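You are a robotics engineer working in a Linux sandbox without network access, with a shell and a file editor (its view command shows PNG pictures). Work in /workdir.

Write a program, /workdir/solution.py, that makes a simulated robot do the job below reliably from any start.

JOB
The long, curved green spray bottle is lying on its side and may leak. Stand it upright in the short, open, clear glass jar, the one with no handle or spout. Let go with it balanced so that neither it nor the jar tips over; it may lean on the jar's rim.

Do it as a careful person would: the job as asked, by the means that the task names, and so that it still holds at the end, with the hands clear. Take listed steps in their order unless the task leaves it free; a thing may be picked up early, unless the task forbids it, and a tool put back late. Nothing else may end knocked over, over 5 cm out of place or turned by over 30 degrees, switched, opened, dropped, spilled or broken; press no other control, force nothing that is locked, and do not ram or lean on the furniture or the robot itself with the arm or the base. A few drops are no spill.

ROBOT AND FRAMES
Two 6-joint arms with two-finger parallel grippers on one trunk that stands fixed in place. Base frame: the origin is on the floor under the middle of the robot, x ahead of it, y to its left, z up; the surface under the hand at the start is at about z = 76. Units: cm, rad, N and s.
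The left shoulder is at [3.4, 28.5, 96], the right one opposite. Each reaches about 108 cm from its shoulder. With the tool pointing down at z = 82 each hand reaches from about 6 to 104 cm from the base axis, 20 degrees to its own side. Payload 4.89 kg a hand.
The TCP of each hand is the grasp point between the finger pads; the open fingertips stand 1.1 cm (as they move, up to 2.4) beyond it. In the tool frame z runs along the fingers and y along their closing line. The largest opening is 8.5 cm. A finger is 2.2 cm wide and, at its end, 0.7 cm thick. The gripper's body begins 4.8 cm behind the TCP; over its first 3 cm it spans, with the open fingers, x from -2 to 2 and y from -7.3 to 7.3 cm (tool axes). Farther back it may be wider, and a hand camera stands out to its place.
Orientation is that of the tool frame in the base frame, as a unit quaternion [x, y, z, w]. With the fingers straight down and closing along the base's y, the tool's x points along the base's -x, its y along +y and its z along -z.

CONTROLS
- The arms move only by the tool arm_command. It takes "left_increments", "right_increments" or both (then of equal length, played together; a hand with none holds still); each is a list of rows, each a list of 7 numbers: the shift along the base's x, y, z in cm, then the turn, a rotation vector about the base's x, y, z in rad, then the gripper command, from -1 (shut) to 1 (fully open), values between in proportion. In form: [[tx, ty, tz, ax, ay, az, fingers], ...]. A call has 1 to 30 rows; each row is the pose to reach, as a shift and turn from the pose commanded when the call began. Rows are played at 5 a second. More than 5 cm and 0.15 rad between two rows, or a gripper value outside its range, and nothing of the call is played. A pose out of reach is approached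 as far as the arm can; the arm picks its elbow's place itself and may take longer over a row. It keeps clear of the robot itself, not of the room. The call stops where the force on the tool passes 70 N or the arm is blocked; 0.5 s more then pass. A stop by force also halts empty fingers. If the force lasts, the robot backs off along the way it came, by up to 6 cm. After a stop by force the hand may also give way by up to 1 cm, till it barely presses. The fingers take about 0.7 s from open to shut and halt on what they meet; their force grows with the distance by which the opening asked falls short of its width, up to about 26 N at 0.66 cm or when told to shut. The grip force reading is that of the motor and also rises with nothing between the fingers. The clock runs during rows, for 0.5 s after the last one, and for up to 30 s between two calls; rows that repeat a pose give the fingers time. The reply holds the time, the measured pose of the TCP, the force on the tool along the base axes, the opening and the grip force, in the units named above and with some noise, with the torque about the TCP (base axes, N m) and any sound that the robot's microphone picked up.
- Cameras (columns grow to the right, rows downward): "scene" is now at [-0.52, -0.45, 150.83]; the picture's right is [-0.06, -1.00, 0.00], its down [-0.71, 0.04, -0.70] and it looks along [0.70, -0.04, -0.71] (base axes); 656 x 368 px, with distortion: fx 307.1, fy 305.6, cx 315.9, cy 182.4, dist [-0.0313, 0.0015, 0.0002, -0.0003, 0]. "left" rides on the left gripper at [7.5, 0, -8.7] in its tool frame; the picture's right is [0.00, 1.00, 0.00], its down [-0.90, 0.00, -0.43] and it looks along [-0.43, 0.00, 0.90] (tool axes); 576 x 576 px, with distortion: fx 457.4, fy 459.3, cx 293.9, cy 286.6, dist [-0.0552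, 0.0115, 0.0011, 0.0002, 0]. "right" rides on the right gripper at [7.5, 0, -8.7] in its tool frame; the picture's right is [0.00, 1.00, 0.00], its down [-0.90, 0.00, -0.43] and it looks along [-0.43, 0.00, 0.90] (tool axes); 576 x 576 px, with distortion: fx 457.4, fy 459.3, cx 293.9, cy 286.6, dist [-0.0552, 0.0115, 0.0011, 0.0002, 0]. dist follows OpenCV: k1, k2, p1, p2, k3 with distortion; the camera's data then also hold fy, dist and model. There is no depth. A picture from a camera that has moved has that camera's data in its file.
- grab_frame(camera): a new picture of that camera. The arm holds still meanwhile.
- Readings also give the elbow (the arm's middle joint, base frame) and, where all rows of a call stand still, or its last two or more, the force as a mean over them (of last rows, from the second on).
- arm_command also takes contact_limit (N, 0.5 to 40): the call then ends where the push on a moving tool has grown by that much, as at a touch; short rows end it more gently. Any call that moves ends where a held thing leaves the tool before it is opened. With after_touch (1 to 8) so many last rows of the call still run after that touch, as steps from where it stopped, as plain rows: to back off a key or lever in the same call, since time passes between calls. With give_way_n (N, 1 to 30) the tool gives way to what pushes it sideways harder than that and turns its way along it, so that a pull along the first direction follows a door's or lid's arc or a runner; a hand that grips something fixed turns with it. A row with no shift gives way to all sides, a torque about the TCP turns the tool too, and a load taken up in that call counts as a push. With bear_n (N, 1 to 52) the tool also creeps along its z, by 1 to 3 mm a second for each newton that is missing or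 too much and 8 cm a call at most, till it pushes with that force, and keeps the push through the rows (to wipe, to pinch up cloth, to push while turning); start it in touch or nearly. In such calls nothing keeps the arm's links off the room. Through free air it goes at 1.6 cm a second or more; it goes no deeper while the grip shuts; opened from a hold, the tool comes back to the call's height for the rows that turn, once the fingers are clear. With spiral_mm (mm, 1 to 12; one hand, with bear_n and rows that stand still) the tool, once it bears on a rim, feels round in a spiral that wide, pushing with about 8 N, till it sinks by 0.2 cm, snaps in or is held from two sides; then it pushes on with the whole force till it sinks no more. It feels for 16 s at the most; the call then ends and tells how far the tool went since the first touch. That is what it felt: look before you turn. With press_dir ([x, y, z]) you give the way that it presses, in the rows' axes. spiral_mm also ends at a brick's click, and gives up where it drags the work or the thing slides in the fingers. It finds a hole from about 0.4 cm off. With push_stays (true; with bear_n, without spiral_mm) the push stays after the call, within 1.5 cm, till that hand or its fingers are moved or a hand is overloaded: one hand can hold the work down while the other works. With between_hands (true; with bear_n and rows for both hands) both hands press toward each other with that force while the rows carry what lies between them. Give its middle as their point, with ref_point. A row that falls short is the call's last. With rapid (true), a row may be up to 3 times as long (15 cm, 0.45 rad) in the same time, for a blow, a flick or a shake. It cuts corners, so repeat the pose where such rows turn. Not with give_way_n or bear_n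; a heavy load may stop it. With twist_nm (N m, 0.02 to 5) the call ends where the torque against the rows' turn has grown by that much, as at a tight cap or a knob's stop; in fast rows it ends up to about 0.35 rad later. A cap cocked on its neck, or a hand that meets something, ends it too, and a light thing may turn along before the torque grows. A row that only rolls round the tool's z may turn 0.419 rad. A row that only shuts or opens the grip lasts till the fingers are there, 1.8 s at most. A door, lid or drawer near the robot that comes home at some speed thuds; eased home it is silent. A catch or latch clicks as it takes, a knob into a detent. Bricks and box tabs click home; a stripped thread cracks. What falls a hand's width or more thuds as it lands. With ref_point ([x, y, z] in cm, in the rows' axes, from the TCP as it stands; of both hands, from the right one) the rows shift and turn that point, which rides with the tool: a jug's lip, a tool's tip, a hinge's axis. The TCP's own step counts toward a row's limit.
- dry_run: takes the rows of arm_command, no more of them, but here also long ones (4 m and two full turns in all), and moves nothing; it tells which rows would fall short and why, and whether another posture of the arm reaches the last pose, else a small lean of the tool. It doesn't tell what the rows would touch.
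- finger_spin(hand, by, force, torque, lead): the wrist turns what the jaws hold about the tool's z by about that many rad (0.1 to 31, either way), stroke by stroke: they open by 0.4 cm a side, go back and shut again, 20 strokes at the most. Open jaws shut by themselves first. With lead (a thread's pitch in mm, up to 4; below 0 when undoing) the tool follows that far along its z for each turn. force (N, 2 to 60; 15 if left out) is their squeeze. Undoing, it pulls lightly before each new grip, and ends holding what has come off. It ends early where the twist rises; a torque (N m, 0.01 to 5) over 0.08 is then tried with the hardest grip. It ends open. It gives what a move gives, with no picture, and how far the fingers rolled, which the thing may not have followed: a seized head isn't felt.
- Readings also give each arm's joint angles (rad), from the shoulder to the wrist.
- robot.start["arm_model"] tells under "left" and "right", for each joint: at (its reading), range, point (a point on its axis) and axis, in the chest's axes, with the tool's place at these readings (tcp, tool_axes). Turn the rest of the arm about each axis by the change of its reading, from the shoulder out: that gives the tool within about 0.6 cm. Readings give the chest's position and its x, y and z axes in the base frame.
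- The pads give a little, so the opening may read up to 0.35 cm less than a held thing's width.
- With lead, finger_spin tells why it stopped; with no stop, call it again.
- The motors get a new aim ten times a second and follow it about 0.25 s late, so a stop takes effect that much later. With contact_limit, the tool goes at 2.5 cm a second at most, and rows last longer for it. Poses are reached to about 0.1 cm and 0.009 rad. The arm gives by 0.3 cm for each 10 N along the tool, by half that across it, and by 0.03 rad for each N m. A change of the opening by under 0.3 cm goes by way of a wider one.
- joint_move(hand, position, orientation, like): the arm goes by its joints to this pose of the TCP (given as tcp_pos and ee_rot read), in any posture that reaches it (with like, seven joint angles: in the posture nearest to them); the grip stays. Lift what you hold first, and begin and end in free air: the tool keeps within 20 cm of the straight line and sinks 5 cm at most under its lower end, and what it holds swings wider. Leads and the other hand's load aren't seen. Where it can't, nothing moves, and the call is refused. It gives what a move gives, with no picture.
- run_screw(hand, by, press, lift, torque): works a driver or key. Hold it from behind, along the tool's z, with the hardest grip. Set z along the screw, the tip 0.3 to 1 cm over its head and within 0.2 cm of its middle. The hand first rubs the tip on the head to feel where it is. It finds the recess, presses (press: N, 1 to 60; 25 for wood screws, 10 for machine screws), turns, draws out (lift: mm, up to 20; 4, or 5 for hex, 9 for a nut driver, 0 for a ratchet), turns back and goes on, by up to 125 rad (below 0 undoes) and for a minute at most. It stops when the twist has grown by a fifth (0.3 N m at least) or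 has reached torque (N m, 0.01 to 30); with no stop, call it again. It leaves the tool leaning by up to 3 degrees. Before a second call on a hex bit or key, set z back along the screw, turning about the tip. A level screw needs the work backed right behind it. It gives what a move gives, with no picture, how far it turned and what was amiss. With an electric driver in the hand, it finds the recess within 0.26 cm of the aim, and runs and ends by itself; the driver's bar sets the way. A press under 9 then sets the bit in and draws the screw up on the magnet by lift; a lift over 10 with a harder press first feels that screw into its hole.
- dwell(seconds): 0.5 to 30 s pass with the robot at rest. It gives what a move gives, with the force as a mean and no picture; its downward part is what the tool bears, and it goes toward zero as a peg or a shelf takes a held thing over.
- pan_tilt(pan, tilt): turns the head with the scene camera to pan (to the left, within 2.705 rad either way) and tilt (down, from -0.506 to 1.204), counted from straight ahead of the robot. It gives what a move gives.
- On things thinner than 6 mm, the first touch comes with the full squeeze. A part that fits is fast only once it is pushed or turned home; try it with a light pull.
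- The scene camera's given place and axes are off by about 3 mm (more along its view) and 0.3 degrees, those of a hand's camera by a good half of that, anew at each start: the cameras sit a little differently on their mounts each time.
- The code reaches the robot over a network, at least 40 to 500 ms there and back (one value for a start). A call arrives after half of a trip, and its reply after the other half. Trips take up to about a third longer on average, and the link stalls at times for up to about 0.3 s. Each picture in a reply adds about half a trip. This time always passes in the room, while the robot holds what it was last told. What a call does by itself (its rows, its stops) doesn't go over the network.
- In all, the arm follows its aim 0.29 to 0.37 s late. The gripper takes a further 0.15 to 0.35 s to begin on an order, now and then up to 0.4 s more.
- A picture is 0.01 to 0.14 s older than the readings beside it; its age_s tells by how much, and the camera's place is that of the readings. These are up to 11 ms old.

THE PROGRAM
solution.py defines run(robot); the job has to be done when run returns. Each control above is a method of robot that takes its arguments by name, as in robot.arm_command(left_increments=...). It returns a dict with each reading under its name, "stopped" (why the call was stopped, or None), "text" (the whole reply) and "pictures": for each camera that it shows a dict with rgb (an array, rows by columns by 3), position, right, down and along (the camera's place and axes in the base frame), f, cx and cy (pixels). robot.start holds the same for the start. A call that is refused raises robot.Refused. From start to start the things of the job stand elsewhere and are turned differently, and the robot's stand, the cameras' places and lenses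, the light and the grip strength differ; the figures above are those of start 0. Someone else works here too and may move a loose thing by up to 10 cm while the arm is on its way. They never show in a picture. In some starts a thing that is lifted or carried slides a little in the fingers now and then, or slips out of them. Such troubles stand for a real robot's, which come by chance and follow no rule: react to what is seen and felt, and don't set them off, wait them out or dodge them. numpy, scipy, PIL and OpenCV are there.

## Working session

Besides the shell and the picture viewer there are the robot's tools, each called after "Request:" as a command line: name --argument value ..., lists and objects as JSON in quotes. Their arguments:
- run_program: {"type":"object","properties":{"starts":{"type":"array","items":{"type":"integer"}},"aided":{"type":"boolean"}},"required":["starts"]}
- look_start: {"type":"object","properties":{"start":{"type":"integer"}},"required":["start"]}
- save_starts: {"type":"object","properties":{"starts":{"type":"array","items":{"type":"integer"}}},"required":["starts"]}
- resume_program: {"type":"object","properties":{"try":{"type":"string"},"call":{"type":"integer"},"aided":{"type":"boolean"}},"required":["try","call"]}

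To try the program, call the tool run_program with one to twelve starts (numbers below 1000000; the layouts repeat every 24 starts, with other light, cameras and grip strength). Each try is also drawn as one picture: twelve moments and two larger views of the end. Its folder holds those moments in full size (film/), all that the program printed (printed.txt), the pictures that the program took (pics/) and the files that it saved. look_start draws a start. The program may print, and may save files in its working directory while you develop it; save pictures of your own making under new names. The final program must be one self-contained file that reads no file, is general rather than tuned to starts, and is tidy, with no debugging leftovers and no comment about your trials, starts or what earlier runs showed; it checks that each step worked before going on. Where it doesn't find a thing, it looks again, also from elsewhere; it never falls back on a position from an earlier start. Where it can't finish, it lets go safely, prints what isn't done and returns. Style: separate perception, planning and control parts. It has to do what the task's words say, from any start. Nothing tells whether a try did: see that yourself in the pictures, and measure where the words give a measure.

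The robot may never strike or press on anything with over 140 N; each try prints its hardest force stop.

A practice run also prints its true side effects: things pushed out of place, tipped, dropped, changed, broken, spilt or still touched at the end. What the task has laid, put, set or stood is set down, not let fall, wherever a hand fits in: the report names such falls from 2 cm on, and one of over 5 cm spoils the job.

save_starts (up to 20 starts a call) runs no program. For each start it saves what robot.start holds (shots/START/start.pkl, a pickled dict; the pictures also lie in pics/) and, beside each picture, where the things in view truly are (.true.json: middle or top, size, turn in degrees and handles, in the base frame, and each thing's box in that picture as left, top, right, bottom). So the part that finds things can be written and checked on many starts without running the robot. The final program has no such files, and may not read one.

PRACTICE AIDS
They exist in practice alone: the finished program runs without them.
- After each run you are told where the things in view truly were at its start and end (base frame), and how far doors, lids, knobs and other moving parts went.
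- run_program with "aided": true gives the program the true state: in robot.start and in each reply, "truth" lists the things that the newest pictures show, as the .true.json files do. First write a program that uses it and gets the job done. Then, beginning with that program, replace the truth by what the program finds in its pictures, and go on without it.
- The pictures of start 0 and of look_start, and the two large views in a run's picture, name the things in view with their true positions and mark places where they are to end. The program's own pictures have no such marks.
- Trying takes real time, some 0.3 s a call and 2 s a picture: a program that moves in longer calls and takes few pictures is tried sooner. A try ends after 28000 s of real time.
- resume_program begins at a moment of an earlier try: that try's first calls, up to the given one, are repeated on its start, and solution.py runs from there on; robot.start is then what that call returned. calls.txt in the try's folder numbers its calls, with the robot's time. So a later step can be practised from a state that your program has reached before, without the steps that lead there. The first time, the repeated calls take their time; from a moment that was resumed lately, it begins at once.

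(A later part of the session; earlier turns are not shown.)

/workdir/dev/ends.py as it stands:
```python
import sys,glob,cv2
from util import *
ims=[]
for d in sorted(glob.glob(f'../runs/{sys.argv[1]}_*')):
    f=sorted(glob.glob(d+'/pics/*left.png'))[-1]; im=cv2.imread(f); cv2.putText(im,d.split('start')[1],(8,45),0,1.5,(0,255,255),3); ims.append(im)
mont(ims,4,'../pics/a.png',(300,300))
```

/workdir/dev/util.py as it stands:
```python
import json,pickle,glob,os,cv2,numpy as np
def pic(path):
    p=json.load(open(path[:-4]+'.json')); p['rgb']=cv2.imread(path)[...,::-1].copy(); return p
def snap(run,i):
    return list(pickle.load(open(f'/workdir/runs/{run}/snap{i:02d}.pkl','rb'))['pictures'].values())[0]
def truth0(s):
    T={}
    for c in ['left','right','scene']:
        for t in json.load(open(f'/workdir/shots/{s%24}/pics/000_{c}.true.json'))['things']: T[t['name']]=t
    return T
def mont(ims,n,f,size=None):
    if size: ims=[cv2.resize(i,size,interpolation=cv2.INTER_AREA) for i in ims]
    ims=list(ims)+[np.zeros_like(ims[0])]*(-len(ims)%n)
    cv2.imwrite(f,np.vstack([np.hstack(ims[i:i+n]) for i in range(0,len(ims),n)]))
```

View /workdir/pics/a.png

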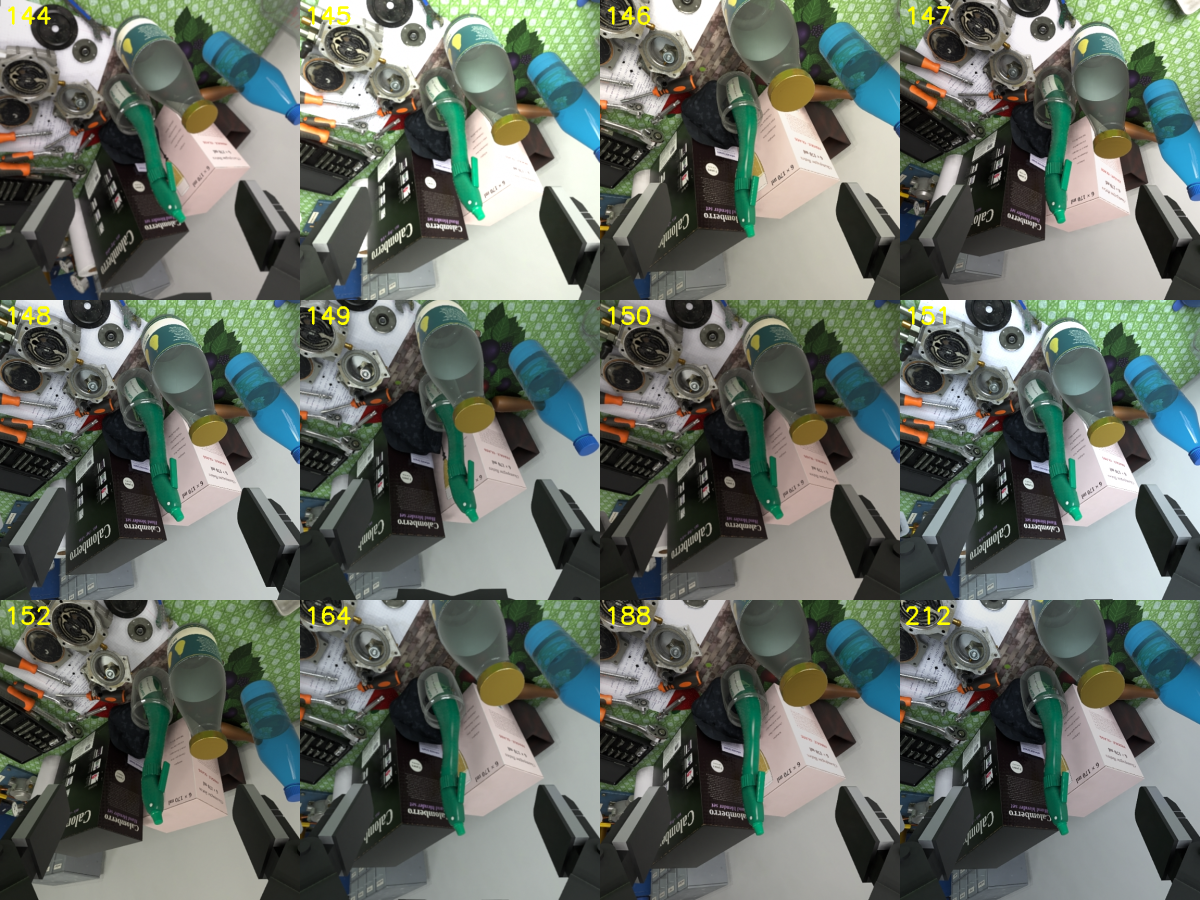

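Request:
run_program --starts '[153,154,155,156,157,158,159,160,161,162,163,165]'

```text
start 153: the program ran to its end; ended at 157 s after 65 calls; force stops 0; side effects: none; picture: runs/028_start153/film.png
truly, at the start (base frame, cm): spray bottle middle [64.1, 19.6, 77.8], turned -68.0 degrees; glass jar middle [100.4, -4.2, 81.6], turned -90.0 degrees; spray trigger middle [58.6, 27.0, 77.4], turned to -0.0 degrees (shut 0.0, open 16.0); spinner handle middle [78.5, -19.4, 77.2], turned 100.0 degrees; worn sealing ring middle [79.2, -12.8, 76.9], turned -90.0 degrees; reducer cover middle [79.6, -12.9, 76.6], turned -90.0 degrees
truly, at the end (base frame, cm): spray bottle middle [100.3, -4.0, 92.8], turned -153.0 degrees; glass jar middle [100.4, -4.2, 81.6], turned -90.0 degrees; twist lid middle [99.3, 7.6, 101.3], turned -60.0 degrees; spray trigger middle [100.7, -1.6, 101.7], turned to -0.0 degrees (shut 0.0, open 16.0); reducer body middle [79.7, -3.8, 78.3], turned -90.0 degrees; worn sealing ring middle [79.2, -12.8, 76.9], turned -90.0 degrees; reducer cover middle [79.6, -12.9, 76.6], turned -90.0 degrees; juice bottle middle [99.3, 7.6, 88.8], turned -60.0 degrees; valve housing middle [90.7, -8.5, 79.3], turned -90.0 degrees; spinner handle middle [78.5, -19.4, 77.2], turned 100.0 degrees; sheet of squared paper middle [85.2, -8.4, 76.0], its own corners [[74.9, 8.1, 76.0], [74.9, -24.9, 76.0], [95.5, -24.9, 76.0], [95.5, 8.1, 76.0]], 100% lying open; tar flake middle [86.8, -15.1, 76.1], turned -90.0 degrees; small socket middle [86.7, -18.1, 76.6], turned 100.0 degrees; worn diaphragm middle [84.7, 5.1, 76.1], turned -90.0 degrees; small ratchet reverse lever middle [88.9, -22.6, 77.4], turned to 25.0 degrees (shut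 -25.0, open 25.0); small ratchet middle [84.9, -24.6, 77.1], turned -164.0 degrees
truly, parts that move: spray trigger turns from 0 (shut) to 16 (open) degrees: -0 at the start, -0 to -0 on the way, -0 at the end; blender box lid turns from 0 (shut) to 150 (open) degrees: -0 at the start, -0 to -0 on the way, -0 at the end; small ratchet reverse lever turns from -25 (shut) to 25 (open) degrees: 25 at the start, 25 to 25 on the way, 25 at the end; small ratchet release button slides from 0 (shut) to 3 (open) mm: -0 at the start, -0 to -0 on the way, -0 at the end; champagne glass box lid turns from 0 (shut) to 150 (open) degrees: -0 at the start, -0 to -0 on the way, -0 at the end
Setback: the right arm was stopped in row 9 (right hand): the held thing left the tool; the commanded pose is now the measured one
Done: the bottle stands in the jar.

start 154: the program ran to its end; ended at 91 s after 41 calls; force stops 0; side effects: none; picture: runs/028_start154/film.png
truly, at the start (base frame, cm): spray bottle middle [56.5, -4.5, 77.8], turned -81.0 degrees; glass jar middle [100.4, 0.8, 81.6], turned -90.0 degrees; twist lid middle [99.4, 12.5, 101.3], turned -60.0 degrees; jar lid middle [83.0, 35.0, 76.7], turned -90.0 degrees; spray trigger middle [52.8, 3.9, 77.4], turned to -0.0 degrees (shut 0.0, open 16.0); blue-striped spanner middle [85.8, 15.1, 76.3], turned -90.0 degrees; worn diaphragm middle [84.7, 10.1, 76.1], turned -90.0 degrees; reducer body middle [79.7, 1.2, 78.3], turned -90.0 degrees; juice bottle middle [99.4, 12.5, 88.8], turned -60.0 degrees
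truly, at the end (base frame, cm): spray bottle middle [99.9, 1.0, 92.8], turned -121.0 degrees; glass jar middle [100.4, 0.8, 81.6], turned -90.0 degrees; twist lid middle [99.4, 12.5, 101.3], turned -60.0 degrees; spray trigger middle [100.4, 3.3, 101.7], turned to -0.0 degrees (shut 0.0, open 16.0); reducer body middle [79.7, 1.2, 78.3], turned -90.0 degrees; worn sealing ring middle [79.2, -7.8, 76.9], turned -90.0 degrees; reducer cover middle [79.6, -7.9, 76.6], turned -90.0 degrees; juice bottle middle [99.4, 12.5, 88.8], turned -60.0 degrees; valve housing middle [90.7, -3.5, 79.3], turned -90.0 degrees; sheet of squared paper middle [85.2, -3.4, 76.0], its own corners [[74.9, 13.1, 76.0], [74.9, -19.9, 76.0], [95.5, -19.9, 76.0], [95.5, 13.1, 76.0]], 100% lying open; spinner handle middle [78.5, -14.4, 77.2], turned 100.0 degrees; tar flake middle [86.8, -10.1, 76.1], turned -90.0 degrees; small socket middle [86.7, -13.1, 76.6], turned 100.0 degrees; worn diaphragm middle [84.7, 10.1, 76.1], turned -90.0 degrees; nut middle [90.5, 7.5, 76.4], turned -90.0 degrees; small ratchet reverse lever middle [88.8, -17.6, 77.4], turned to 25.0 degrees (shut -25.0, open 25.0)
truly, parts that move: spray trigger turns from 0 (shut) to 16 (open) degrees: -0 at the start, -0 to -0 on the way, -0 at the end; blender box lid turns from 0 (shut) to 150 (open) degrees: -0 at the start, -0 to -0 on the way, -0 at the end; small ratchet reverse lever turns from -25 (shut) to 25 (open) degrees: 25 at the start, 25 to 25 on the way, 25 at the end; small ratchet release button slides from 0 (shut) to 3 (open) mm: -0 at the start, -0 to -0 on the way, -0 at the end; champagne glass box lid turns from 0 (shut) to 150 (open) degrees: -0 at the start, -0 to -0 on the way, -0 at the end
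Done: the bottle stands in the jar.

start 155: the program ran to its end; ended at 102 s after 42 calls; force stops 0; side effects: none; picture: runs/028_start155/film.png
truly, at the start (base frame, cm): spray bottle middle [52.4, 21.6, 77.8], turned 80.0 degrees; glass jar middle [95.4, -4.2, 81.6], turned -90.0 degrees; spray trigger middle [53.1, 12.4, 77.4], turned to -0.0 degrees (shut 0.0, open 16.0); spinner handle middle [73.5, -19.4, 77.2], turned 100.0 degrees
truly, at the end (base frame, cm): spray bottle middle [95.4, -3.9, 92.8], turned -119.0 degrees; glass jar middle [95.4, -4.2, 81.6], turned -90.0 degrees; twist lid middle [94.4, 7.5, 101.3], turned -60.0 degrees; spray trigger middle [95.6, -1.6, 101.7], turned to -0.0 degrees (shut 0.0, open 16.0); reducer body middle [74.7, -3.8, 78.3], turned -90.0 degrees; worn sealing ring middle [74.2, -12.8, 76.9], turned -90.0 degrees; reducer cover middle [74.6, -12.9, 76.6], turned -90.0 degrees; juice bottle middle [94.4, 7.5, 88.8], turned -60.0 degrees; valve housing middle [85.7, -8.5, 79.3], turned -90.0 degrees; sheet of squared paper middle [80.2, -8.4, 76.0], its own corners [[69.9, 8.1, 76.0], [69.9, -24.9, 76.0], [90.5, -24.9, 76.0], [90.5, 8.1, 76.0]], 100% lying open; spinner handle middle [73.5, -19.4, 77.2], turned 100.0 degrees; small socket middle [81.7, -18.1, 76.6], turned 100.0 degrees; worn diaphragm middle [79.7, 5.1, 76.1], turned -90.0 degrees; nut middle [85.5, 2.5, 76.4], turned -90.0 degrees; flat screwdriver middle [87.6, -17.0, 77.1], turned 48.0 degrees; small ratchet reverse lever middle [83.8, -22.6, 77.4], turned to 25.0 degrees (shut -25.0, open 25.0)
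truly, parts that move: spray trigger turns from 0 (shut) to 16 (open) degrees: -0 at the start, -0 to -0 on the way, -0 at the end; blender box lid turns from 0 (shut) to 150 (open) degrees: -0 at the start, -0 to -0 on the way, -0 at the end; small ratchet reverse lever turns from -25 (shut) to 25 (open) degrees: 25 at the start, 25 to 25 on the way, 25 at the end; small ratchet release button slides from 0 (shut) to 3 (open) mm: -0 at the start, -0 to -0 on the way, -0 at the end; champagne glass box lid turns from 0 (shut) to 150 (open) degrees: -0 at the start, -0 to -0 on the way, -0 at the end
Done: the bottle stands in the jar.

start 156: the program ran to its end; ended at 157 s after 62 calls; force stops 0; side effects: none; picture: runs/028_start156/film.png
truly, at the start (base frame, cm): spray bottle middle [54.7, 8.7, 77.8], turned 122.0 degrees; glass jar middle [90.4, -14.2, 81.6], turned -90.0 degrees; spinner handle middle [68.5, -29.4, 77.2], turned 100.0 degrees; worn sealing ring middle [69.2, -22.8, 76.9], turned -90.0 degrees; reducer cover middle [69.6, -22.9, 76.6], turned -90.0 degrees; twist lid middle [89.3, -2.5, 101.3], turned -60.0 degrees; reducer body middle [69.7, -13.8, 78.3], turned -90.0 degrees; small socket middle [76.7, -28.1, 76.6], turned 100.0 degrees; small ratchet middle [74.9, -34.6, 77.1], turned -164.0 degrees; tar flake middle [76.8, -25.1, 76.1], turned -90.0 degrees; sheet of squared paper middle [75.2, -18.4, 76.0], its own corners [[64.9, -1.9, 76.0], [64.9, -34.9, 76.0], [85.5, -34.9, 76.0], [85.5, -1.9, 76.0]], 100% lying open; small ratchet reverse lever middle [78.8, -32.6, 77.4], turned to 25.0 degrees (shut -25.0, open 25.0); valve housing middle [80.7, -18.5, 79.3], turned -90.0 degrees; big ratchet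 middle [76.3, -39.4, 77.8], turned 177.0 degrees; blender box lid middle [96.5, -42.8, 105.1], turned to -0.0 degrees (shut 0.0, open 150.0); small ratchet release button middle [80.4, -32.3, 77.5], slid to -0.0 (shut 0.0, open 0.3)
truly, at the end (base frame, cm): spray bottle middle [90.5, -14.0, 92.8], turned -149.0 degrees; glass jar middle [90.4, -14.2, 81.6], turned -90.0 degrees; twist lid middle [89.3, -2.5, 101.3], turned -60.0 degrees; spray trigger middle [90.9, -11.6, 101.7], turned to -0.0 degrees (shut 0.0, open 16.0); reducer body middle [69.7, -13.8, 78.3], turned -90.0 degrees; worn sealing ring middle [69.2, -22.8, 76.9], turned -90.0 degrees; reducer cover middle [69.6, -22.9, 76.6], turned -90.0 degrees; juice bottle middle [89.3, -2.5, 88.8], turned -60.0 degrees; valve housing middle [80.7, -18.5, 79.3], turned -90.0 degrees; sheet of squared paper middle [75.2, -18.4, 76.0], its own corners [[64.9, -1.9, 76.0], [64.9, -34.9, 76.0], [85.5, -34.9, 76.0], [85.5, -1.9, 76.0]], 100% lying open; spinner handle middle [68.5, -29.4, 77.2], turned 100.0 degrees; small socket middle [76.7, -28.1, 76.6], turned 100.0 degrees; worn diaphragm middle [74.7, -4.9, 76.1], turned -90.0 degrees; nut middle [80.5, -7.5, 76.4], turned -90.0 degrees; small ratchet reverse lever middle [78.8, -32.6, 77.4], turned to 25.0 degrees (shut -25.0, open 25.0); flat screwdriver middle [82.6, -27.0, 77.1], turned 48.0 degrees
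truly, parts that move: small ratchet reverse lever turns from -25 (shut) to 25 (open) degrees: 25 at the start, 25 to 25 on the way, 25 at the end; blender box lid turns from 0 (shut) to 150 (open) degrees: -0 at the start, -0 to -0 on the way, -0 at the end; small ratchet release button slides from 0 (shut) to 3 (open) mm: -0 at the start, -0 to -0 on the way, -0 at the end; champagne glass box lid turns from 0 (shut) to 150 (open) degrees: -0 at the start, -0 to -0 on the way, -0 at the end; spray trigger turns from 0 (shut) to 16 (open) degrees: -0 at the start, -0 to -0 on the way, -0 at the end
Setback: the right arm was stopped in row 9 (right hand): the held thing left the tool; the commanded pose is now the measured one
Done: the bottle stands in the jar.

start 157: the program ran to its end; ended at 114 s after 43 calls; force stops 0; side effects: none; picture: runs/028_start157/film.png
truly, at the start (base frame, cm): spray bottle middle [49.7, 29.1, 77.8], turned 51.0 degrees; glass jar middle [100.4, 0.8, 81.6], turned -90.0 degrees
truly, at the end (base frame, cm): spray bottle middle [100.3, 1.1, 92.8], turned 135.0 degrees; glass jar middle [100.4, 0.8, 81.6], turned -90.0 degrees; twist lid middle [99.3, 12.6, 101.3], turned -60.0 degrees; spray trigger middle [100.8, 3.4, 101.7], turned to -0.0 degrees (shut 0.0, open 16.0); reducer body middle [79.7, 1.2, 78.3], turned -90.0 degrees; worn sealing ring middle [79.2, -7.8, 76.9], turned -90.0 degrees; juice bottle middle [99.3, 12.6, 88.8], turned -60.0 degrees; reducer cover middle [79.6, -7.9, 76.6], turned -90.0 degrees; valve housing middle [90.7, -3.5, 79.3], turned -90.0 degrees; sheet of squared paper middle [85.2, -3.4, 76.0], its own corners [[74.9, 13.1, 76.0], [74.9, -19.9, 76.0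], [95.5, -19.9, 76.0], [95.5, 13.1, 76.0]], 100% lying open; spinner handle middle [78.5, -14.4, 77.2], turned 100.0 degrees; tar flake middle [86.8, -10.1, 76.1], turned -90.0 degrees; small socket middle [86.7, -13.1, 76.6], turned 100.0 degrees; worn diaphragm middle [84.7, 10.1, 76.1], turned -90.0 degrees; nut middle [90.5, 7.5, 76.4], turned -90.0 degrees; blender box lid middle [106.5, -27.8, 105.1], turned to -0.0 degrees (shut 0.0, open 150.0)
truly, parts that move: blender box lid turns from 0 (shut) to 150 (open) degrees: -0 at the start, -0 to -0 on the way, -0 at the end; small ratchet reverse lever turns from -25 (shut) to 25 (open) degrees: 25 at the start, 25 to 25 on the way, 25 at the end; small ratchet release button slides from 0 (shut) to 3 (open) mm: -0 at the start, -0 to -0 on the way, -0 at the end; spray trigger turns from 0 (shut) to 16 (open) degrees: -0 at the start, -0 to -0 on the way, -0 at the end; champagne glass box lid turns from 0 (shut) to 150 (open) degrees: -0 at the start, -0 to -0 on the way, -0 at the end
Done: the bottle stands in the jar.

start 158: the program ran to its end; ended at 96 s after 41 calls; force stops 0; side effects: none; picture: runs/028_start158/film.png
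truly, at the start (base frame, cm): spray bottle middle [47.9, 7.1, 77.8], turned -59.0 degrees; glass jar middle [95.4, -4.2, 81.6], turned -90.0 degrees; jar lid middle [78.0, 30.0, 76.7], turned -90.0 degrees; twist lid middle [94.4, 7.5, 101.3], turned -60.0 degrees; spinner handle middle [73.5, -19.4, 77.2], turned 100.0 degrees; spray trigger middle [41.2, 13.5, 77.4], turned to -0.0 degrees (shut 0.0, open 16.0); worn sealing ring middle [74.2, -12.8, 76.9], turned -90.0 degrees; reducer cover middle [74.6, -12.9, 76.6], turned -90.0 degrees; blue-striped spanner middle [80.8, 10.1, 76.3], turned -90.0 degrees; long spline bit middle [71.8, -37.2, 77.4], turned -102.0 degrees; worn diaphragm middle [79.7, 5.1, 76.1], turned -90.0 degrees; reducer body middle [74.7, -3.8, 78.3], turned -90.0 degrees; long spline bit middle [73.3, -37.5, 77.4], turned -102.0 degrees; juice bottle middle [94.4, 7.5, 88.8], turned -60.0 degrees; small ratchet middle [79.9, -24.6, 77.1], turned -164.0 degrees
truly, at the end (base frame, cm): spray bottle middle [95.2, -4.7, 93.0], turned 93.0 degrees; glass jar middle [95.4, -4.2, 81.6], turned -90.0 degrees; twist lid middle [94.4, 7.5, 101.3], turned -60.0 degrees; spray trigger middle [95.5, -3.2, 102.1], turned to -0.0 degrees (shut 0.0, open 16.0); reducer body middle [74.7, -3.8, 78.3], turned -90.0 degrees; worn sealing ring middle [74.2, -12.8, 76.9], turned -90.0 degrees; reducer cover middle [74.6, -12.9, 76.6], turned -90.0 degrees; valve housing middle [85.7, -8.5, 79.3], turned -90.0 degrees; juice bottle middle [94.4, 7.5, 88.8], turned -60.0 degrees; sheet of squared paper middle [80.2, -8.4, 76.0], its own corners [[69.9, 8.1, 76.0], [69.9, -24.9, 76.0], [90.5, -24.9, 76.0], [90.5, 8.1, 76.0]], 100% lying open; spinner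 handle middle [73.5, -19.4, 77.2], turned 100.0 degrees; tar flake middle [81.8, -15.1, 76.1], turned -90.0 degrees; small socket middle [81.7, -18.1, 76.6], turned 100.0 degrees; worn diaphragm middle [79.7, 5.1, 76.1], turned -90.0 degrees; nut middle [85.5, 2.5, 76.4], turned -90.0 degrees; diaphragm plate middle [85.5, 2.5, 76.1], turned -90.0 degrees
truly, parts that move: spray trigger turns from 0 (shut) to 16 (open) degrees: -0 at the start, -0 to -0 on the way, -0 at the end; blender box lid turns from 0 (shut) to 150 (open) degrees: -0 at the start, -0 to -0 on the way, -0 at the end; small ratchet reverse lever turns from -25 (shut) to 25 (open) degrees: 25 at the start, 25 to 25 on the way, 25 at the end; small ratchet release button slides from 0 (shut) to 3 (open) mm: -0 at the start, -0 to -0 on the way, -0 at the end; champagne glass box lid turns from 0 (shut) to 150 (open) degrees: -0 at the start, -0 to -0 on the way, -0 at the end
Done: the bottle stands in the jar.

start 159: the program ran to its end; ended at 91 s after 41 calls; force stops 0; side effects: none; picture: runs/028_start159/film.png
truly, at the start (base frame, cm): spray bottle middle [56.4, -6.7, 77.8], turned -53.0 degrees; glass jar middle [100.5, 5.8, 81.6], turned -90.0 degrees; spray trigger middle [49.1, -1.0, 77.4], turned to -0.0 degrees (shut 0.0, open 16.0)
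truly, at the end (base frame, cm): spray bottle middle [100.5, 6.1, 92.8], turned -130.0 degrees; glass jar middle [100.5, 5.8, 81.6], turned -90.0 degrees; twist lid middle [99.4, 17.5, 101.3], turned -60.0 degrees; spray trigger middle [100.6, 8.5, 101.7], turned to -0.0 degrees (shut 0.0, open 16.0); reducer body middle [79.7, 6.2, 78.3], turned -90.0 degrees; worn sealing ring middle [79.2, -2.8, 76.9], turned -90.0 degrees; reducer cover middle [79.6, -2.9, 76.6], turned -90.0 degrees; valve housing middle [90.7, 1.5, 79.3], turned -90.0 degrees; sheet of squared paper middle [85.2, 1.6, 76.0], its own corners [[74.9, 18.1, 76.0], [74.9, -14.9, 76.0], [95.5, -14.9, 76.0], [95.5, 18.1, 76.0]], 100% lying open; juice bottle middle [99.4, 17.5, 88.8], turned -60.0 degrees; spinner handle middle [78.5, -9.4, 77.2], turned 100.0 degrees; tar flake middle [86.8, -5.1, 76.1], turned -90.0 degrees; small socket middle [86.7, -8.1, 76.6], turned 100.0 degrees; worn diaphragm middle [84.7, 15.1, 76.1], turned -90.0 degrees; nut middle [90.6, 12.5, 76.4], turned -90.0 degrees; small ratchet reverse lever middle [88.8, -12.6, 77.4], turned to 25.0 degrees (shut -25.0, open 25.0)
truly, parts that move: spray trigger turns from 0 (shut) to 16 (open) degrees: -0 at the start, -0 to -0 on the way, -0 at the end; blender box lid turns from 0 (shut) to 150 (open) degrees: -0 at the start, -0 to -0 on the way, -0 at the end; small ratchet reverse lever turns from -25 (shut) to 25 (open) degrees: 25 at the start, 25 to 25 on the way, 25 at the end; small ratchet release button slides from 0 (shut) to 3 (open) mm: -0 at the start, -0 to -0 on the way, -0 at the end; champagne glass box lid turns from 0 (shut) to 150 (open) degrees: -0 at the start, -0 to -0 on the way, -0 at the end
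Done: the bottle stands in the jar.

start 160: the program ran to its end; ended at 94 s after 42 calls; force stops 0; side effects: none; picture: runs/028_start160/film.png
truly, at the start (base frame, cm): spray bottle middle [48.8, 14.6, 77.8], turned -101.0 degrees; glass jar middle [100.4, 0.8, 81.6], turned -90.0 degrees; spray trigger middle [48.2, 23.8, 77.4], turned to -0.0 degrees (shut 0.0, open 16.0); spinner handle middle [78.5, -14.4, 77.2], turned 100.0 degrees; long spline bit middle [76.8, -32.2, 77.4], turned -102.0 degrees; long spline bit middle [78.3, -32.5, 77.4], turned -102.0 degrees; worn sealing ring middle [79.2, -7.8, 76.9], turned -90.0 degrees; long hex bit middle [79.8, -32.7, 77.4], turned -102.0 degrees; reducer cover middle [79.6, -7.9, 76.6], turned -90.0 degrees; small ratchet middle [84.9, -19.6, 77.1], turned -164.0 degrees; big ratchet middle [86.3, -24.4, 77.8], turned 177.0 degrees; long hex bit middle [81.4, -33.1, 77.4], turned -102.0 degrees; small socket middle [86.7, -13.1, 76.6], turned 100.0 degrees; reducer body middle [79.7, 1.2, 78.3], turned -90.0 degrees; long star bit middle [85.1, -33.9, 77.4], turned -102.0 degrees; small ratchet reverse lever middle [88.8, -17.6, 77.4], turned to 25.0 degrees (shut -25.0, open 25.0)
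truly, at the end (base frame, cm): spray bottle middle [100.4, 1.0, 92.8], turned -124.0 degrees; glass jar middle [100.4, 0.8, 81.6], turned -90.0 degrees; twist lid middle [99.4, 12.5, 101.3], turned -60.0 degrees; spray trigger middle [100.6, 3.4, 101.7], turned to -0.0 degrees (shut 0.0, open 16.0); reducer body middle [79.7, 1.2, 78.3], turned -90.0 degrees; worn sealing ring middle [79.2, -7.8, 76.9], turned -90.0 degrees; reducer cover middle [79.6, -7.9, 76.6], turned -90.0 degrees; valve housing middle [90.7, -3.5, 79.3], turned -90.0 degrees; sheet of squared paper middle [85.2, -3.4, 76.0], its own corners [[74.9, 13.1, 76.0], [74.9, -19.9, 76.0], [95.5, -19.9, 76.0], [95.5, 13.1, 76.0]], 100% lying open; spinner handle middle [78.5, -14.4, 77.2], turned 100.0 degrees; juice bottle middle [99.4, 12.5, 88.8], turned -60.0 degrees; tar flake middle [86.8, -10.1, 76.1], turned -90.0 degrees; small socket middle [86.7, -13.1, 76.6], turned 100.0 degrees; worn diaphragm middle [84.7, 10.1, 76.1], turned -90.0 degrees; nut middle [90.5, 7.5, 76.4], turned -90.0 degrees; small ratchet reverse lever middle [88.8, -17.6, 77.4], turned to 25.0 degrees (shut -25.0, open 25.0)
truly, parts that move: spray trigger turns from 0 (shut) to 16 (open) degrees: -0 at the start, -0 to -0 on the way, -0 at the end; small ratchet reverse lever turns from -25 (shut) to 25 (open) degrees: 25 at the start, 25 to 25 on the way, 25 at the end; blender box lid turns from 0 (shut) to 150 (open) degrees: -0 at the start, -0 to -0 on the way, -0 at the end; small ratchet release button slides from 0 (shut) to 3 (open) mm: -0 at the start, -0 to -0 on the way, -0 at the end; champagne glass box lid turns from 0 (shut) to 150 (open) degrees: -0 at the start, -0 to -0 on the way, -0 at the end
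Done: the bottle stands in the jar.

start 161: the program ran to its end; ended at 178 s after 67 calls; force stops 0; side effects: none; picture: runs/028_start161/film.png
truly, at the start (base frame, cm): spray bottle middle [54.5, 8.2, 77.8], turned 80.0 degrees; glass jar middle [95.4, -9.2, 81.6], turned -90.0 degrees; spray trigger middle [55.3, -1.0, 77.4], turned to -0.0 degrees (shut 0.0, open 16.0); spinner handle middle [73.5, -24.4, 77.2], turned 100.0 degrees; worn sealing ring middle [74.2, -17.8, 76.9], turned -90.0 degrees; reducer cover middle [74.6, -17.9, 76.6], turned -90.0 degrees; reducer body middle [74.7, -8.8, 78.3], turned -90.0 degrees
truly, at the end (base frame, cm): spray bottle middle [95.3, -9.3, 92.8], turned 51.0 degrees; glass jar middle [95.4, -9.1, 81.6], turned -90.0 degrees; twist lid middle [94.3, 2.6, 101.3], turned -60.0 degrees; spray trigger middle [96.1, -11.5, 101.7], turned to -0.0 degrees (shut 0.0, open 16.0); reducer body middle [74.7, -8.8, 78.3], turned -90.0 degrees; worn sealing ring middle [74.2, -17.8, 76.9], turned -90.0 degrees; reducer cover middle [74.6, -17.9, 76.6], turned -90.0 degrees; valve housing middle [85.7, -13.5, 79.3], turned -90.0 degrees; sheet of squared paper middle [80.2, -13.4, 76.0], its own corners [[69.9, 3.1, 76.0], [69.9, -29.9, 76.0], [90.5, -29.9, 76.0], [90.5, 3.1, 76.0]], 100% lying open; juice bottle middle [94.3, 2.6, 88.8], turned -60.0 degrees; worn diaphragm middle [79.7, 0.1, 76.1], turned -90.0 degrees; spinner handle middle [73.5, -24.4, 77.2], turned 100.0 degrees; tar flake middle [81.8, -20.1, 76.1], turned -90.0 degrees; nut middle [85.5, -2.5, 76.4], turned -90.0 degrees; diaphragm plate middle [85.5, -2.5, 76.1], turned -90.0 degrees; small socket middle [81.7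, -23.1, 76.6], turned 100.0 degrees
truly, parts that move: spray trigger turns from 0 (shut) to 16 (open) degrees: -0 at the start, -0 to -0 on the way, -0 at the end; blender box lid turns from 0 (shut) to 150 (open) degrees: -0 at the start, -0 to -0 on the way, -0 at the end; small ratchet reverse lever turns from -25 (shut) to 25 (open) degrees: 25 at the start, 25 to 25 on the way, 25 at the end; small ratchet release button slides from 0 (shut) to 3 (open) mm: -0 at the start, -0 to -0 on the way, -0 at the end; champagne glass box lid turns from 0 (shut) to 150 (open) degrees: -0 at the start, -0 to -0 on the way, -0 at the end
Setback: the right arm was stopped in row 10 (right hand): the held thing left the tool; the commanded pose is now the measured one
Done: the bottle stands in the jar.

start 162: the program ran to its end; ended at 99 s after 41 calls; force stops 0; side effects: none; picture: runs/028_start162/film.png
truly, at the start (base frame, cm): spray bottle middle [47.5, -18.4, 77.8], turned -77.0 degrees; glass jar middle [95.4, -4.2, 81.6], turned -90.0 degrees; long spline bit middle [71.8, -37.2, 77.4], turned -102.0 degrees; long spline bit middle [73.3, -37.5, 77.4], turned -102.0 degrees; long hex bit middle [74.8, -37.7, 77.4], turned -102.0 degrees; long hex bit middle [76.4, -38.1, 77.4], turned -102.0 degrees; bit case catch middle [75.6, -55.5, 78.5], turned to -0.0 degrees (shut 0.0, open 25.0); long star bit middle [80.1, -38.9, 77.4], turned -102.0 degrees; bit case lid middle [78.1, -49.8, 77.2], turned to 180.0 degrees (shut 0.0, open 180.0); long star bit middle [81.7, -39.2, 77.4], turned -102.0 degrees; bit case middle [80.6, -38.4, 77.0], turned -102.0 degrees; big ratchet middle [81.3, -29.4, 77.8], turned 177.0 degrees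; spinner handle middle [73.5, -19.4, 77.2], turned 100.0 degrees; blender box lid middle [101.5, -32.8, 105.1], turned to -0.0 degrees (shut 0.0, open 150.0); short hex bit middle [83.1, -41.9, 77.4], turned -102.0 degrees; short hex bit middle [84.4, -37.6, 77.4], turned -102.0 degrees
truly, at the end (base frame, cm): spray bottle middle [95.5, -4.3, 92.9], turned 85.0 degrees; glass jar middle [95.4, -4.2, 81.6], turned -90.0 degrees; twist lid middle [94.4, 7.5, 101.3], turned -60.0 degrees; spray trigger middle [95.9, -2.4, 101.9], turned to -0.0 degrees (shut 0.0, open 16.0); reducer body middle [74.7, -3.8, 78.3], turned -90.0 degrees; worn sealing ring middle [74.2, -12.8, 76.9], turned -90.0 degrees; reducer cover middle [74.6, -12.9, 76.6], turned -90.0 degrees; valve housing middle [85.7, -8.5, 79.3], turned -90.0 degrees; sheet of squared paper middle [80.2, -8.4, 76.0], its own corners [[69.9, 8.1, 76.0], [69.9, -24.9, 76.0], [90.5, -24.9, 76.0], [90.5, 8.1, 76.0]], 100% lying open; spinner handle middle [73.5, -19.4, 77.2], turned 100.0 degrees; juice bottle middle [94.4, 7.5, 88.8], turned -60.0 degrees; tar flake middle [81.8, -15.1, 76.1], turned -90.0 degrees; small socket middle [81.7, -18.1, 76.6], turned 100.0 degrees; worn diaphragm middle [79.7, 5.1, 76.1], turned -90.0 degrees; nut middle [85.5, 2.5, 76.4], turned -90.0 degrees; small ratchet reverse lever middle [83.8, -22.6, 77.4], turned to 25.0 degrees (shut -25.0, open 25.0)
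truly, parts that move: bit case catch turns from 0 (shut) to 25 (open) degrees: -0 at the start, -0 to -0 on the way, -0 at the end; bit case lid turns from 0 (shut) to 180 (open) degrees: 180 at the start, 180 to 180 on the way, 180 at the end; blender box lid turns from 0 (shut) to 150 (open) degrees: -0 at the start, -0 to -0 on the way, -0 at the end; small ratchet reverse lever turns from -25 (shut) to 25 (open) degrees: 25 at the start, 25 to 25 on the way, 25 at the end; small ratchet release button slides from 0 (shut) to 3 (open) mm: -0 at the start, -0 to -0 on the way, -0 at the end; spray trigger turns from 0 (shut) to 16 (open) degrees: -0 at the start, -0 to -0 on the way, -0 at the end; champagne glass box lid turns from 0 (shut) to 150 (open) degrees: -0 at the start, -0 to -0 on the way, -0 at the end
Done: the bottle stands in the jar.

start 163: the program ran to its end; ended at 94 s after 44 calls; force stops 0; side effects: none; picture: runs/028_start163/film.png
truly, at the start (base frame, cm): spray bottle middle [52.0, -17.7, 77.8], turned -122.0 degrees; glass jar middle [100.4, -4.2, 81.6], turned -90.0 degrees; spray trigger middle [54.7, -8.9, 77.4], turned to -0.0 degrees (shut 0.0, open 16.0); long spline bit middle [76.8, -37.2, 77.4], turned -102.0 degrees
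truly, at the end (base frame, cm): spray bottle middle [100.3, -4.5, 92.9], turned 92.0 degrees; glass jar middle [100.4, -4.2, 81.6], turned -90.0 degrees; twist lid middle [99.4, 7.5, 101.3], turned -60.0 degrees; spray trigger middle [100.7, -2.9, 102.0], turned to -0.0 degrees (shut 0.0, open 16.0); reducer body middle [79.7, -3.8, 78.3], turned -90.0 degrees; worn sealing ring middle [79.2, -12.8, 76.9], turned -90.0 degrees; reducer cover middle [79.6, -12.9, 76.6], turned -90.0 degrees; valve housing middle [90.7, -8.5, 79.3], turned -90.0 degrees; sheet of squared paper middle [85.2, -8.4, 76.0], its own corners [[74.9, 8.1, 76.0], [74.9, -24.9, 76.0], [95.5, -24.9, 76.0], [95.5, 8.1, 76.0]], 100% lying open; spinner handle middle [78.5, -19.4, 77.2], turned 100.0 degrees; juice bottle middle [99.4, 7.5, 88.8], turned -60.0 degrees; tar flake middle [86.8, -15.1, 76.1], turned -90.0 degrees; small socket middle [86.7, -18.1, 76.6], turned 100.0 degrees; worn diaphragm middle [84.7, 5.1, 76.1], turned -90.0 degrees; nut middle [90.5, 2.5, 76.4], turned -90.0 degrees; diaphragm plate middle [90.5, 2.5, 76.1], turned -90.0 degrees
truly, parts that move: spray trigger turns from 0 (shut) to 16 (open) degrees: -0 at the start, -0 to -0 on the way, -0 at the end; blender box lid turns from 0 (shut) to 150 (open) degrees: -0 at the start, -0 to -0 on the way, -0 at the end; small ratchet reverse lever turns from -25 (shut) to 25 (open) degrees: 25 at the start, 25 to 25 on the way, 25 at the end; small ratchet release button slides from 0 (shut) to 3 (open) mm: -0 at the start, -0 to -0 on the way, -0 at the end; champagne glass box lid turns from 0 (shut) to 150 (open) degrees: -0 at the start, -0 to -0 on the way, -0 at the end
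Done: the bottle stands in the jar.

start 165: the program ran to its end; ended at 97 s after 42 calls; force stops 0; side effects: none; picture: runs/028_start165/film.png
truly, at the start (base frame, cm): spray bottle middle [50.3, 23.5, 77.8], turned -61.0 degrees; glass jar middle [100.4, 0.8, 81.6], turned -90.0 degrees; spinner handle middle [78.5, -14.4, 77.2], turned 100.0 degrees; spray trigger middle [43.9, 30.1, 77.4], turned to -0.0 degrees (shut 0.0, open 16.0); worn sealing ring middle [79.2, -7.8, 76.9], turned -90.0 degrees; reducer cover middle [79.6, -7.9, 76.6], turned -90.0 degrees; reducer body middle [79.7, 1.2, 78.3], turned -90.0 degrees
truly, at the end (base frame, cm): spray bottle middle [100.3, 1.1, 92.8], turned 155.0 degrees; glass jar middle [100.4, 0.8, 81.6], turned -90.0 degrees; twist lid middle [99.3, 12.6, 101.3], turned -60.0 degrees; spray trigger middle [100.6, 3.4, 101.7], turned to -0.0 degrees (shut 0.0, open 16.0); reducer body middle [79.7, 1.2, 78.3], turned -90.0 degrees; worn sealing ring middle [79.2, -7.8, 76.9], turned -90.0 degrees; reducer cover middle [79.6, -7.9, 76.6], turned -90.0 degrees; valve housing middle [90.7, -3.5, 79.3], turned -90.0 degrees; sheet of squared paper middle [85.2, -3.4, 76.0], its own corners [[74.9, 13.1, 76.0], [74.9, -19.9, 76.0], [95.5, -19.9, 76.0], [95.5, 13.1, 76.0]], 100% lying open; juice bottle middle [99.3, 12.6, 88.8], turned -60.0 degrees; spinner handle middle [78.5, -14.4, 77.2], turned 100.0 degrees; tar flake middle [86.8, -10.1, 76.1], turned -90.0 degrees; small socket middle [86.7, -13.1, 76.6], turned 100.0 degrees; worn diaphragm middle [84.7, 10.1, 76.1], turned -90.0 degrees; nut middle [90.5, 7.5, 76.4], turned -90.0 degrees; diaphragm plate middle [90.5, 7.5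, 76.1], turned -90.0 degrees
truly, parts that move: spray trigger turns from 0 (shut) to 16 (open) degrees: -0 at the start, -0 to -0 on the way, -0 at the end; blender box lid turns from 0 (shut) to 150 (open) degrees: -0 at the start, -0 to -0 on the way, -0 at the end; small ratchet reverse lever turns from -25 (shut) to 25 (open) degrees: 25 at the start, 25 to 25 on the way, 25 at the end; small ratchet release button slides from 0 (shut) to 3 (open) mm: -0 at the start, -0 to -0 on the way, -0 at the end; champagne glass box lid turns from 0 (shut) to 150 (open) degrees: -0 at the start, -0 to -0 on the way, -0 at the end
Done: the bottle stands in the jar.
```

Request:
run_program --starts '[166,167]'

```text
start 166: the program ran to its end; ended at 107 s after 44 calls; force stops 0; side effects: none; picture: runs/029_start166/film.png
truly, at the start (base frame, cm): spray bottle middle [57.0, -13.5, 77.8], turned -94.0 degrees; glass jar middle [100.4, 0.8, 81.6], turned -90.0 degrees; spray trigger middle [55.3, -4.4, 77.4], turned to -0.0 degrees (shut 0.0, open 16.0); reducer body middle [79.7, 1.2, 78.3], turned -90.0 degrees
truly, at the end (base frame, cm): spray bottle middle [100.4, 1.1, 92.8], turned -134.0 degrees; glass jar middle [100.4, 0.8, 81.6], turned -90.0 degrees; twist lid middle [99.4, 12.5, 101.3], turned -60.0 degrees; spray trigger middle [100.6, 3.4, 101.7], turned to -0.0 degrees (shut 0.0, open 16.0); reducer body middle [79.7, 1.2, 78.3], turned -90.0 degrees; worn sealing ring middle [79.2, -7.8, 76.9], turned -90.0 degrees; reducer cover middle [79.6, -7.9, 76.6], turned -90.0 degrees; valve housing middle [90.7, -3.5, 79.3], turned -90.0 degrees; sheet of squared paper middle [85.2, -3.4, 76.0], its own corners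 [[74.9, 13.1, 76.0], [74.9, -19.9, 76.0], [95.5, -19.9, 76.0], [95.5, 13.1, 76.0]], 100% lying open; juice bottle middle [99.4, 12.5, 88.8], turned -60.0 degrees; spinner handle middle [78.5, -14.4, 77.2], turned 100.0 degrees; small socket middle [86.7, -13.1, 76.6], turned 100.0 degrees; worn diaphragm middle [84.7, 10.1, 76.1], turned -90.0 degrees; nut middle [90.5, 7.5, 76.4], turned -90.0 degrees; flat screwdriver middle [92.6, -12.0, 77.1], turned 48.0 degrees; small ratchet reverse lever middle [88.8, -17.6, 77.4], turned to 25.0 degrees (shut -25.0, open 25.0)
truly, parts that move: spray trigger turns from 0 (shut) to 16 (open) degrees: -0 at the start, -0 to -0 on the way, -0 at the end; blender box lid turns from 0 (shut) to 150 (open) degrees: -0 at the start, -0 to -0 on the way, -0 at the end; small ratchet reverse lever turns from -25 (shut) to 25 (open) degrees: 25 at the start, 25 to 25 on the way, 25 at the end; small ratchet release button slides from 0 (shut) to 3 (open) mm: -0 at the start, -0 to -0 on the way, -0 at the end; champagne glass box lid turns from 0 (shut) to 150 (open) degrees: -0 at the start, -0 to -0 on the way, -0 at the end
Done: the bottle stands in the jar.

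start 167: the program ran to its end; ended at 156 s after 67 calls; force stops 0; side effects: none; picture: runs/029_start167/film.png
truly, at the start (base frame, cm): spray bottle middle [48.7, 18.8, 77.8], turned 83.0 degrees; glass jar middle [95.4, -4.2, 81.6], turned -90.0 degrees; spinner handle middle [73.5, -19.4, 77.2], turned 100.0 degrees; worn sealing ring middle [74.2, -12.8, 76.9], turned -90.0 degrees; reducer cover middle [74.6, -12.9, 76.6], turned -90.0 degrees; reducer body middle [74.7, -3.8, 78.3], turned -90.0 degrees; spray trigger middle [49.9, 9.7, 77.4], turned to -0.0 degrees (shut 0.0, open 16.0)
truly, at the end (base frame, cm): spray bottle middle [95.4, -4.0, 92.8], turned 108.0 degrees; glass jar middle [95.4, -4.2, 81.6], turned -90.0 degrees; twist lid middle [94.3, 7.6, 101.3], turned -60.0 degrees; spray trigger middle [95.8, -1.7, 101.7], turned to -0.0 degrees (shut 0.0, open 16.0); reducer body middle [74.7, -3.8, 78.3], turned -90.0 degrees; worn sealing ring middle [74.2, -12.8, 76.9], turned -90.0 degrees; juice bottle middle [94.3, 7.6, 88.8], turned -60.0 degrees; reducer cover middle [74.6, -12.9, 76.6], turned -90.0 degrees; valve housing middle [85.7, -8.5, 79.3], turned -90.0 degrees; sheet of squared paper middle [80.2, -8.4, 76.0], its own corners [[69.9, 8.1, 76.0], [69.9, -24.9, 76.0], [90.5, -24.9, 76.0], [90.5, 8.1, 76.0]], 100% lying open; spinner handle middle [73.5, -19.4, 77.2], turned 100.0 degrees; tar flake middle [81.8, -15.1, 76.1], turned -90.0 degrees; small socket middle [81.7, -18.1, 76.6], turned 100.0 degrees; worn diaphragm middle [79.7, 5.1, 76.1], turned -90.0 degrees; small ratchet reverse lever middle [83.9, -22.6, 77.4], turned to 25.0 degrees (shut -25.0, open 25.0); nut middle [85.5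, 2.5, 76.4], turned -90.0 degrees
truly, parts that move: spray trigger turns from 0 (shut) to 16 (open) degrees: -0 at the start, -0 to -0 on the way, -0 at the end; blender box lid turns from 0 (shut) to 150 (open) degrees: -0 at the start, -0 to -0 on the way, -0 at the end; small ratchet reverse lever turns from -25 (shut) to 25 (open) degrees: 25 at the start, 25 to 25 on the way, 25 at the end; small ratchet release button slides from 0 (shut) to 3 (open) mm: -0 at the start, -0 to -0 on the way, -0 at the end; champagne glass box lid turns from 0 (shut) to 150 (open) degrees: -0 at the start, -0 to -0 on the way, -0 at the end
Setback: the right arm was stopped in row 9 (right hand): the held thing left the tool; the commanded pose is now the measured one
Done: the bottle stands in the jar.
```

```bash
cd /workdir/dev; python ends.py '02[89]'; cmp ../solution.py final_v2.py && cmp ../solution.py ../runs/029_start167/solution.py && echo same; grep -c Setback ../runs/02[789]_*/printed.txt | grep -v ':0'
```

```text
same
../runs/027_start144/printed.txt:1
../runs/027_start149/printed.txt:1
../runs/028_start153/printed.txt:1
../runs/028_start156/printed.txt:1
../runs/028_start161/printed.txt:1
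../runs/029_start167/printed.txt:1
```

View /workdir/pics/a.png

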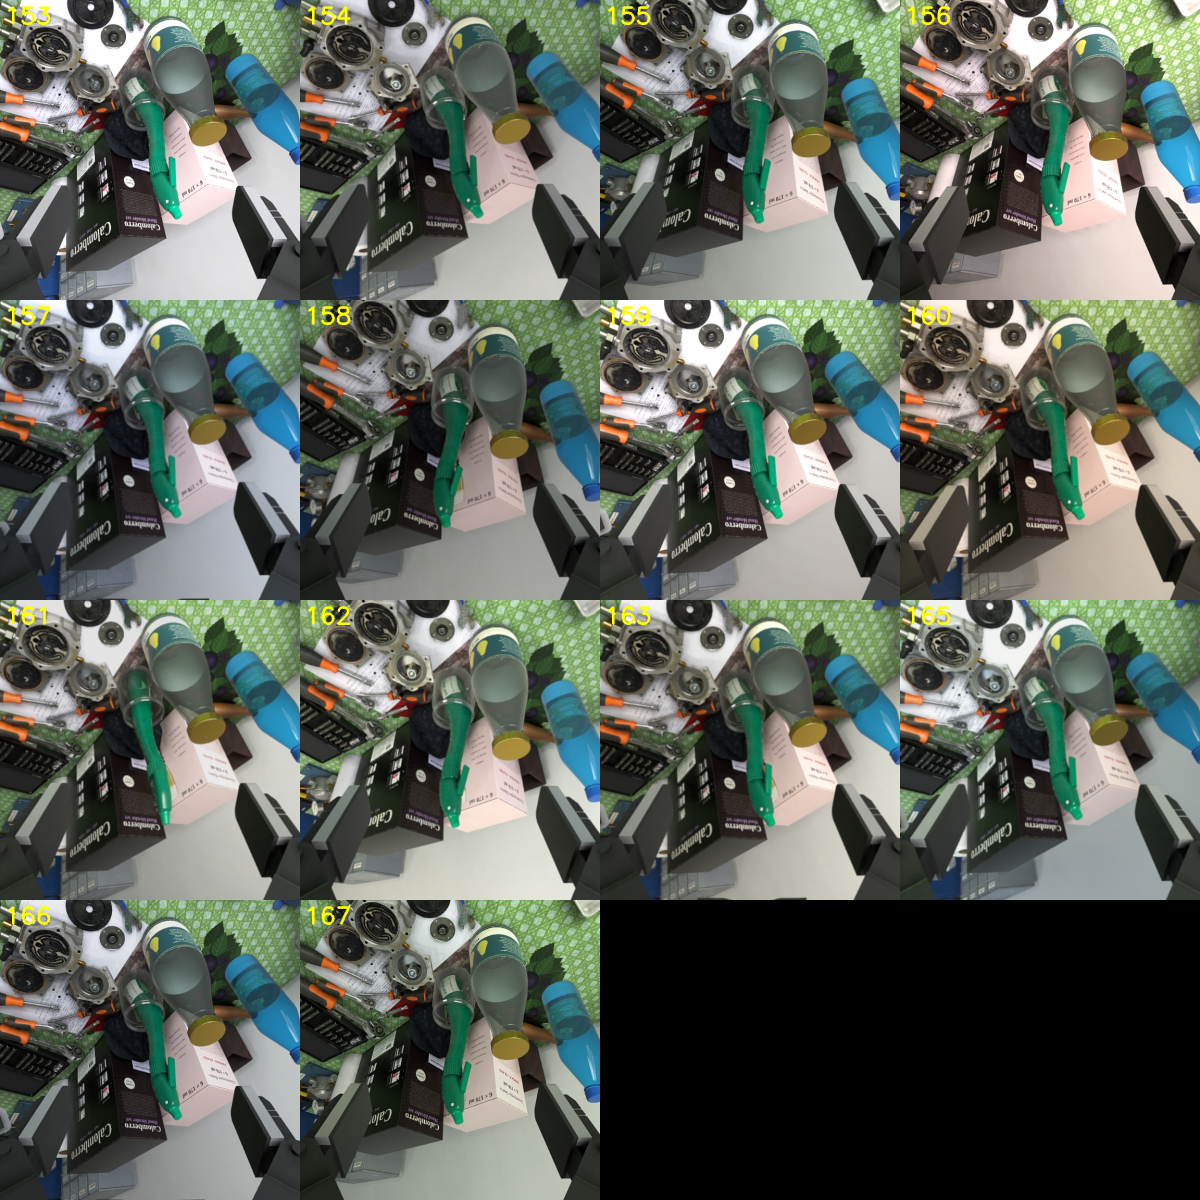

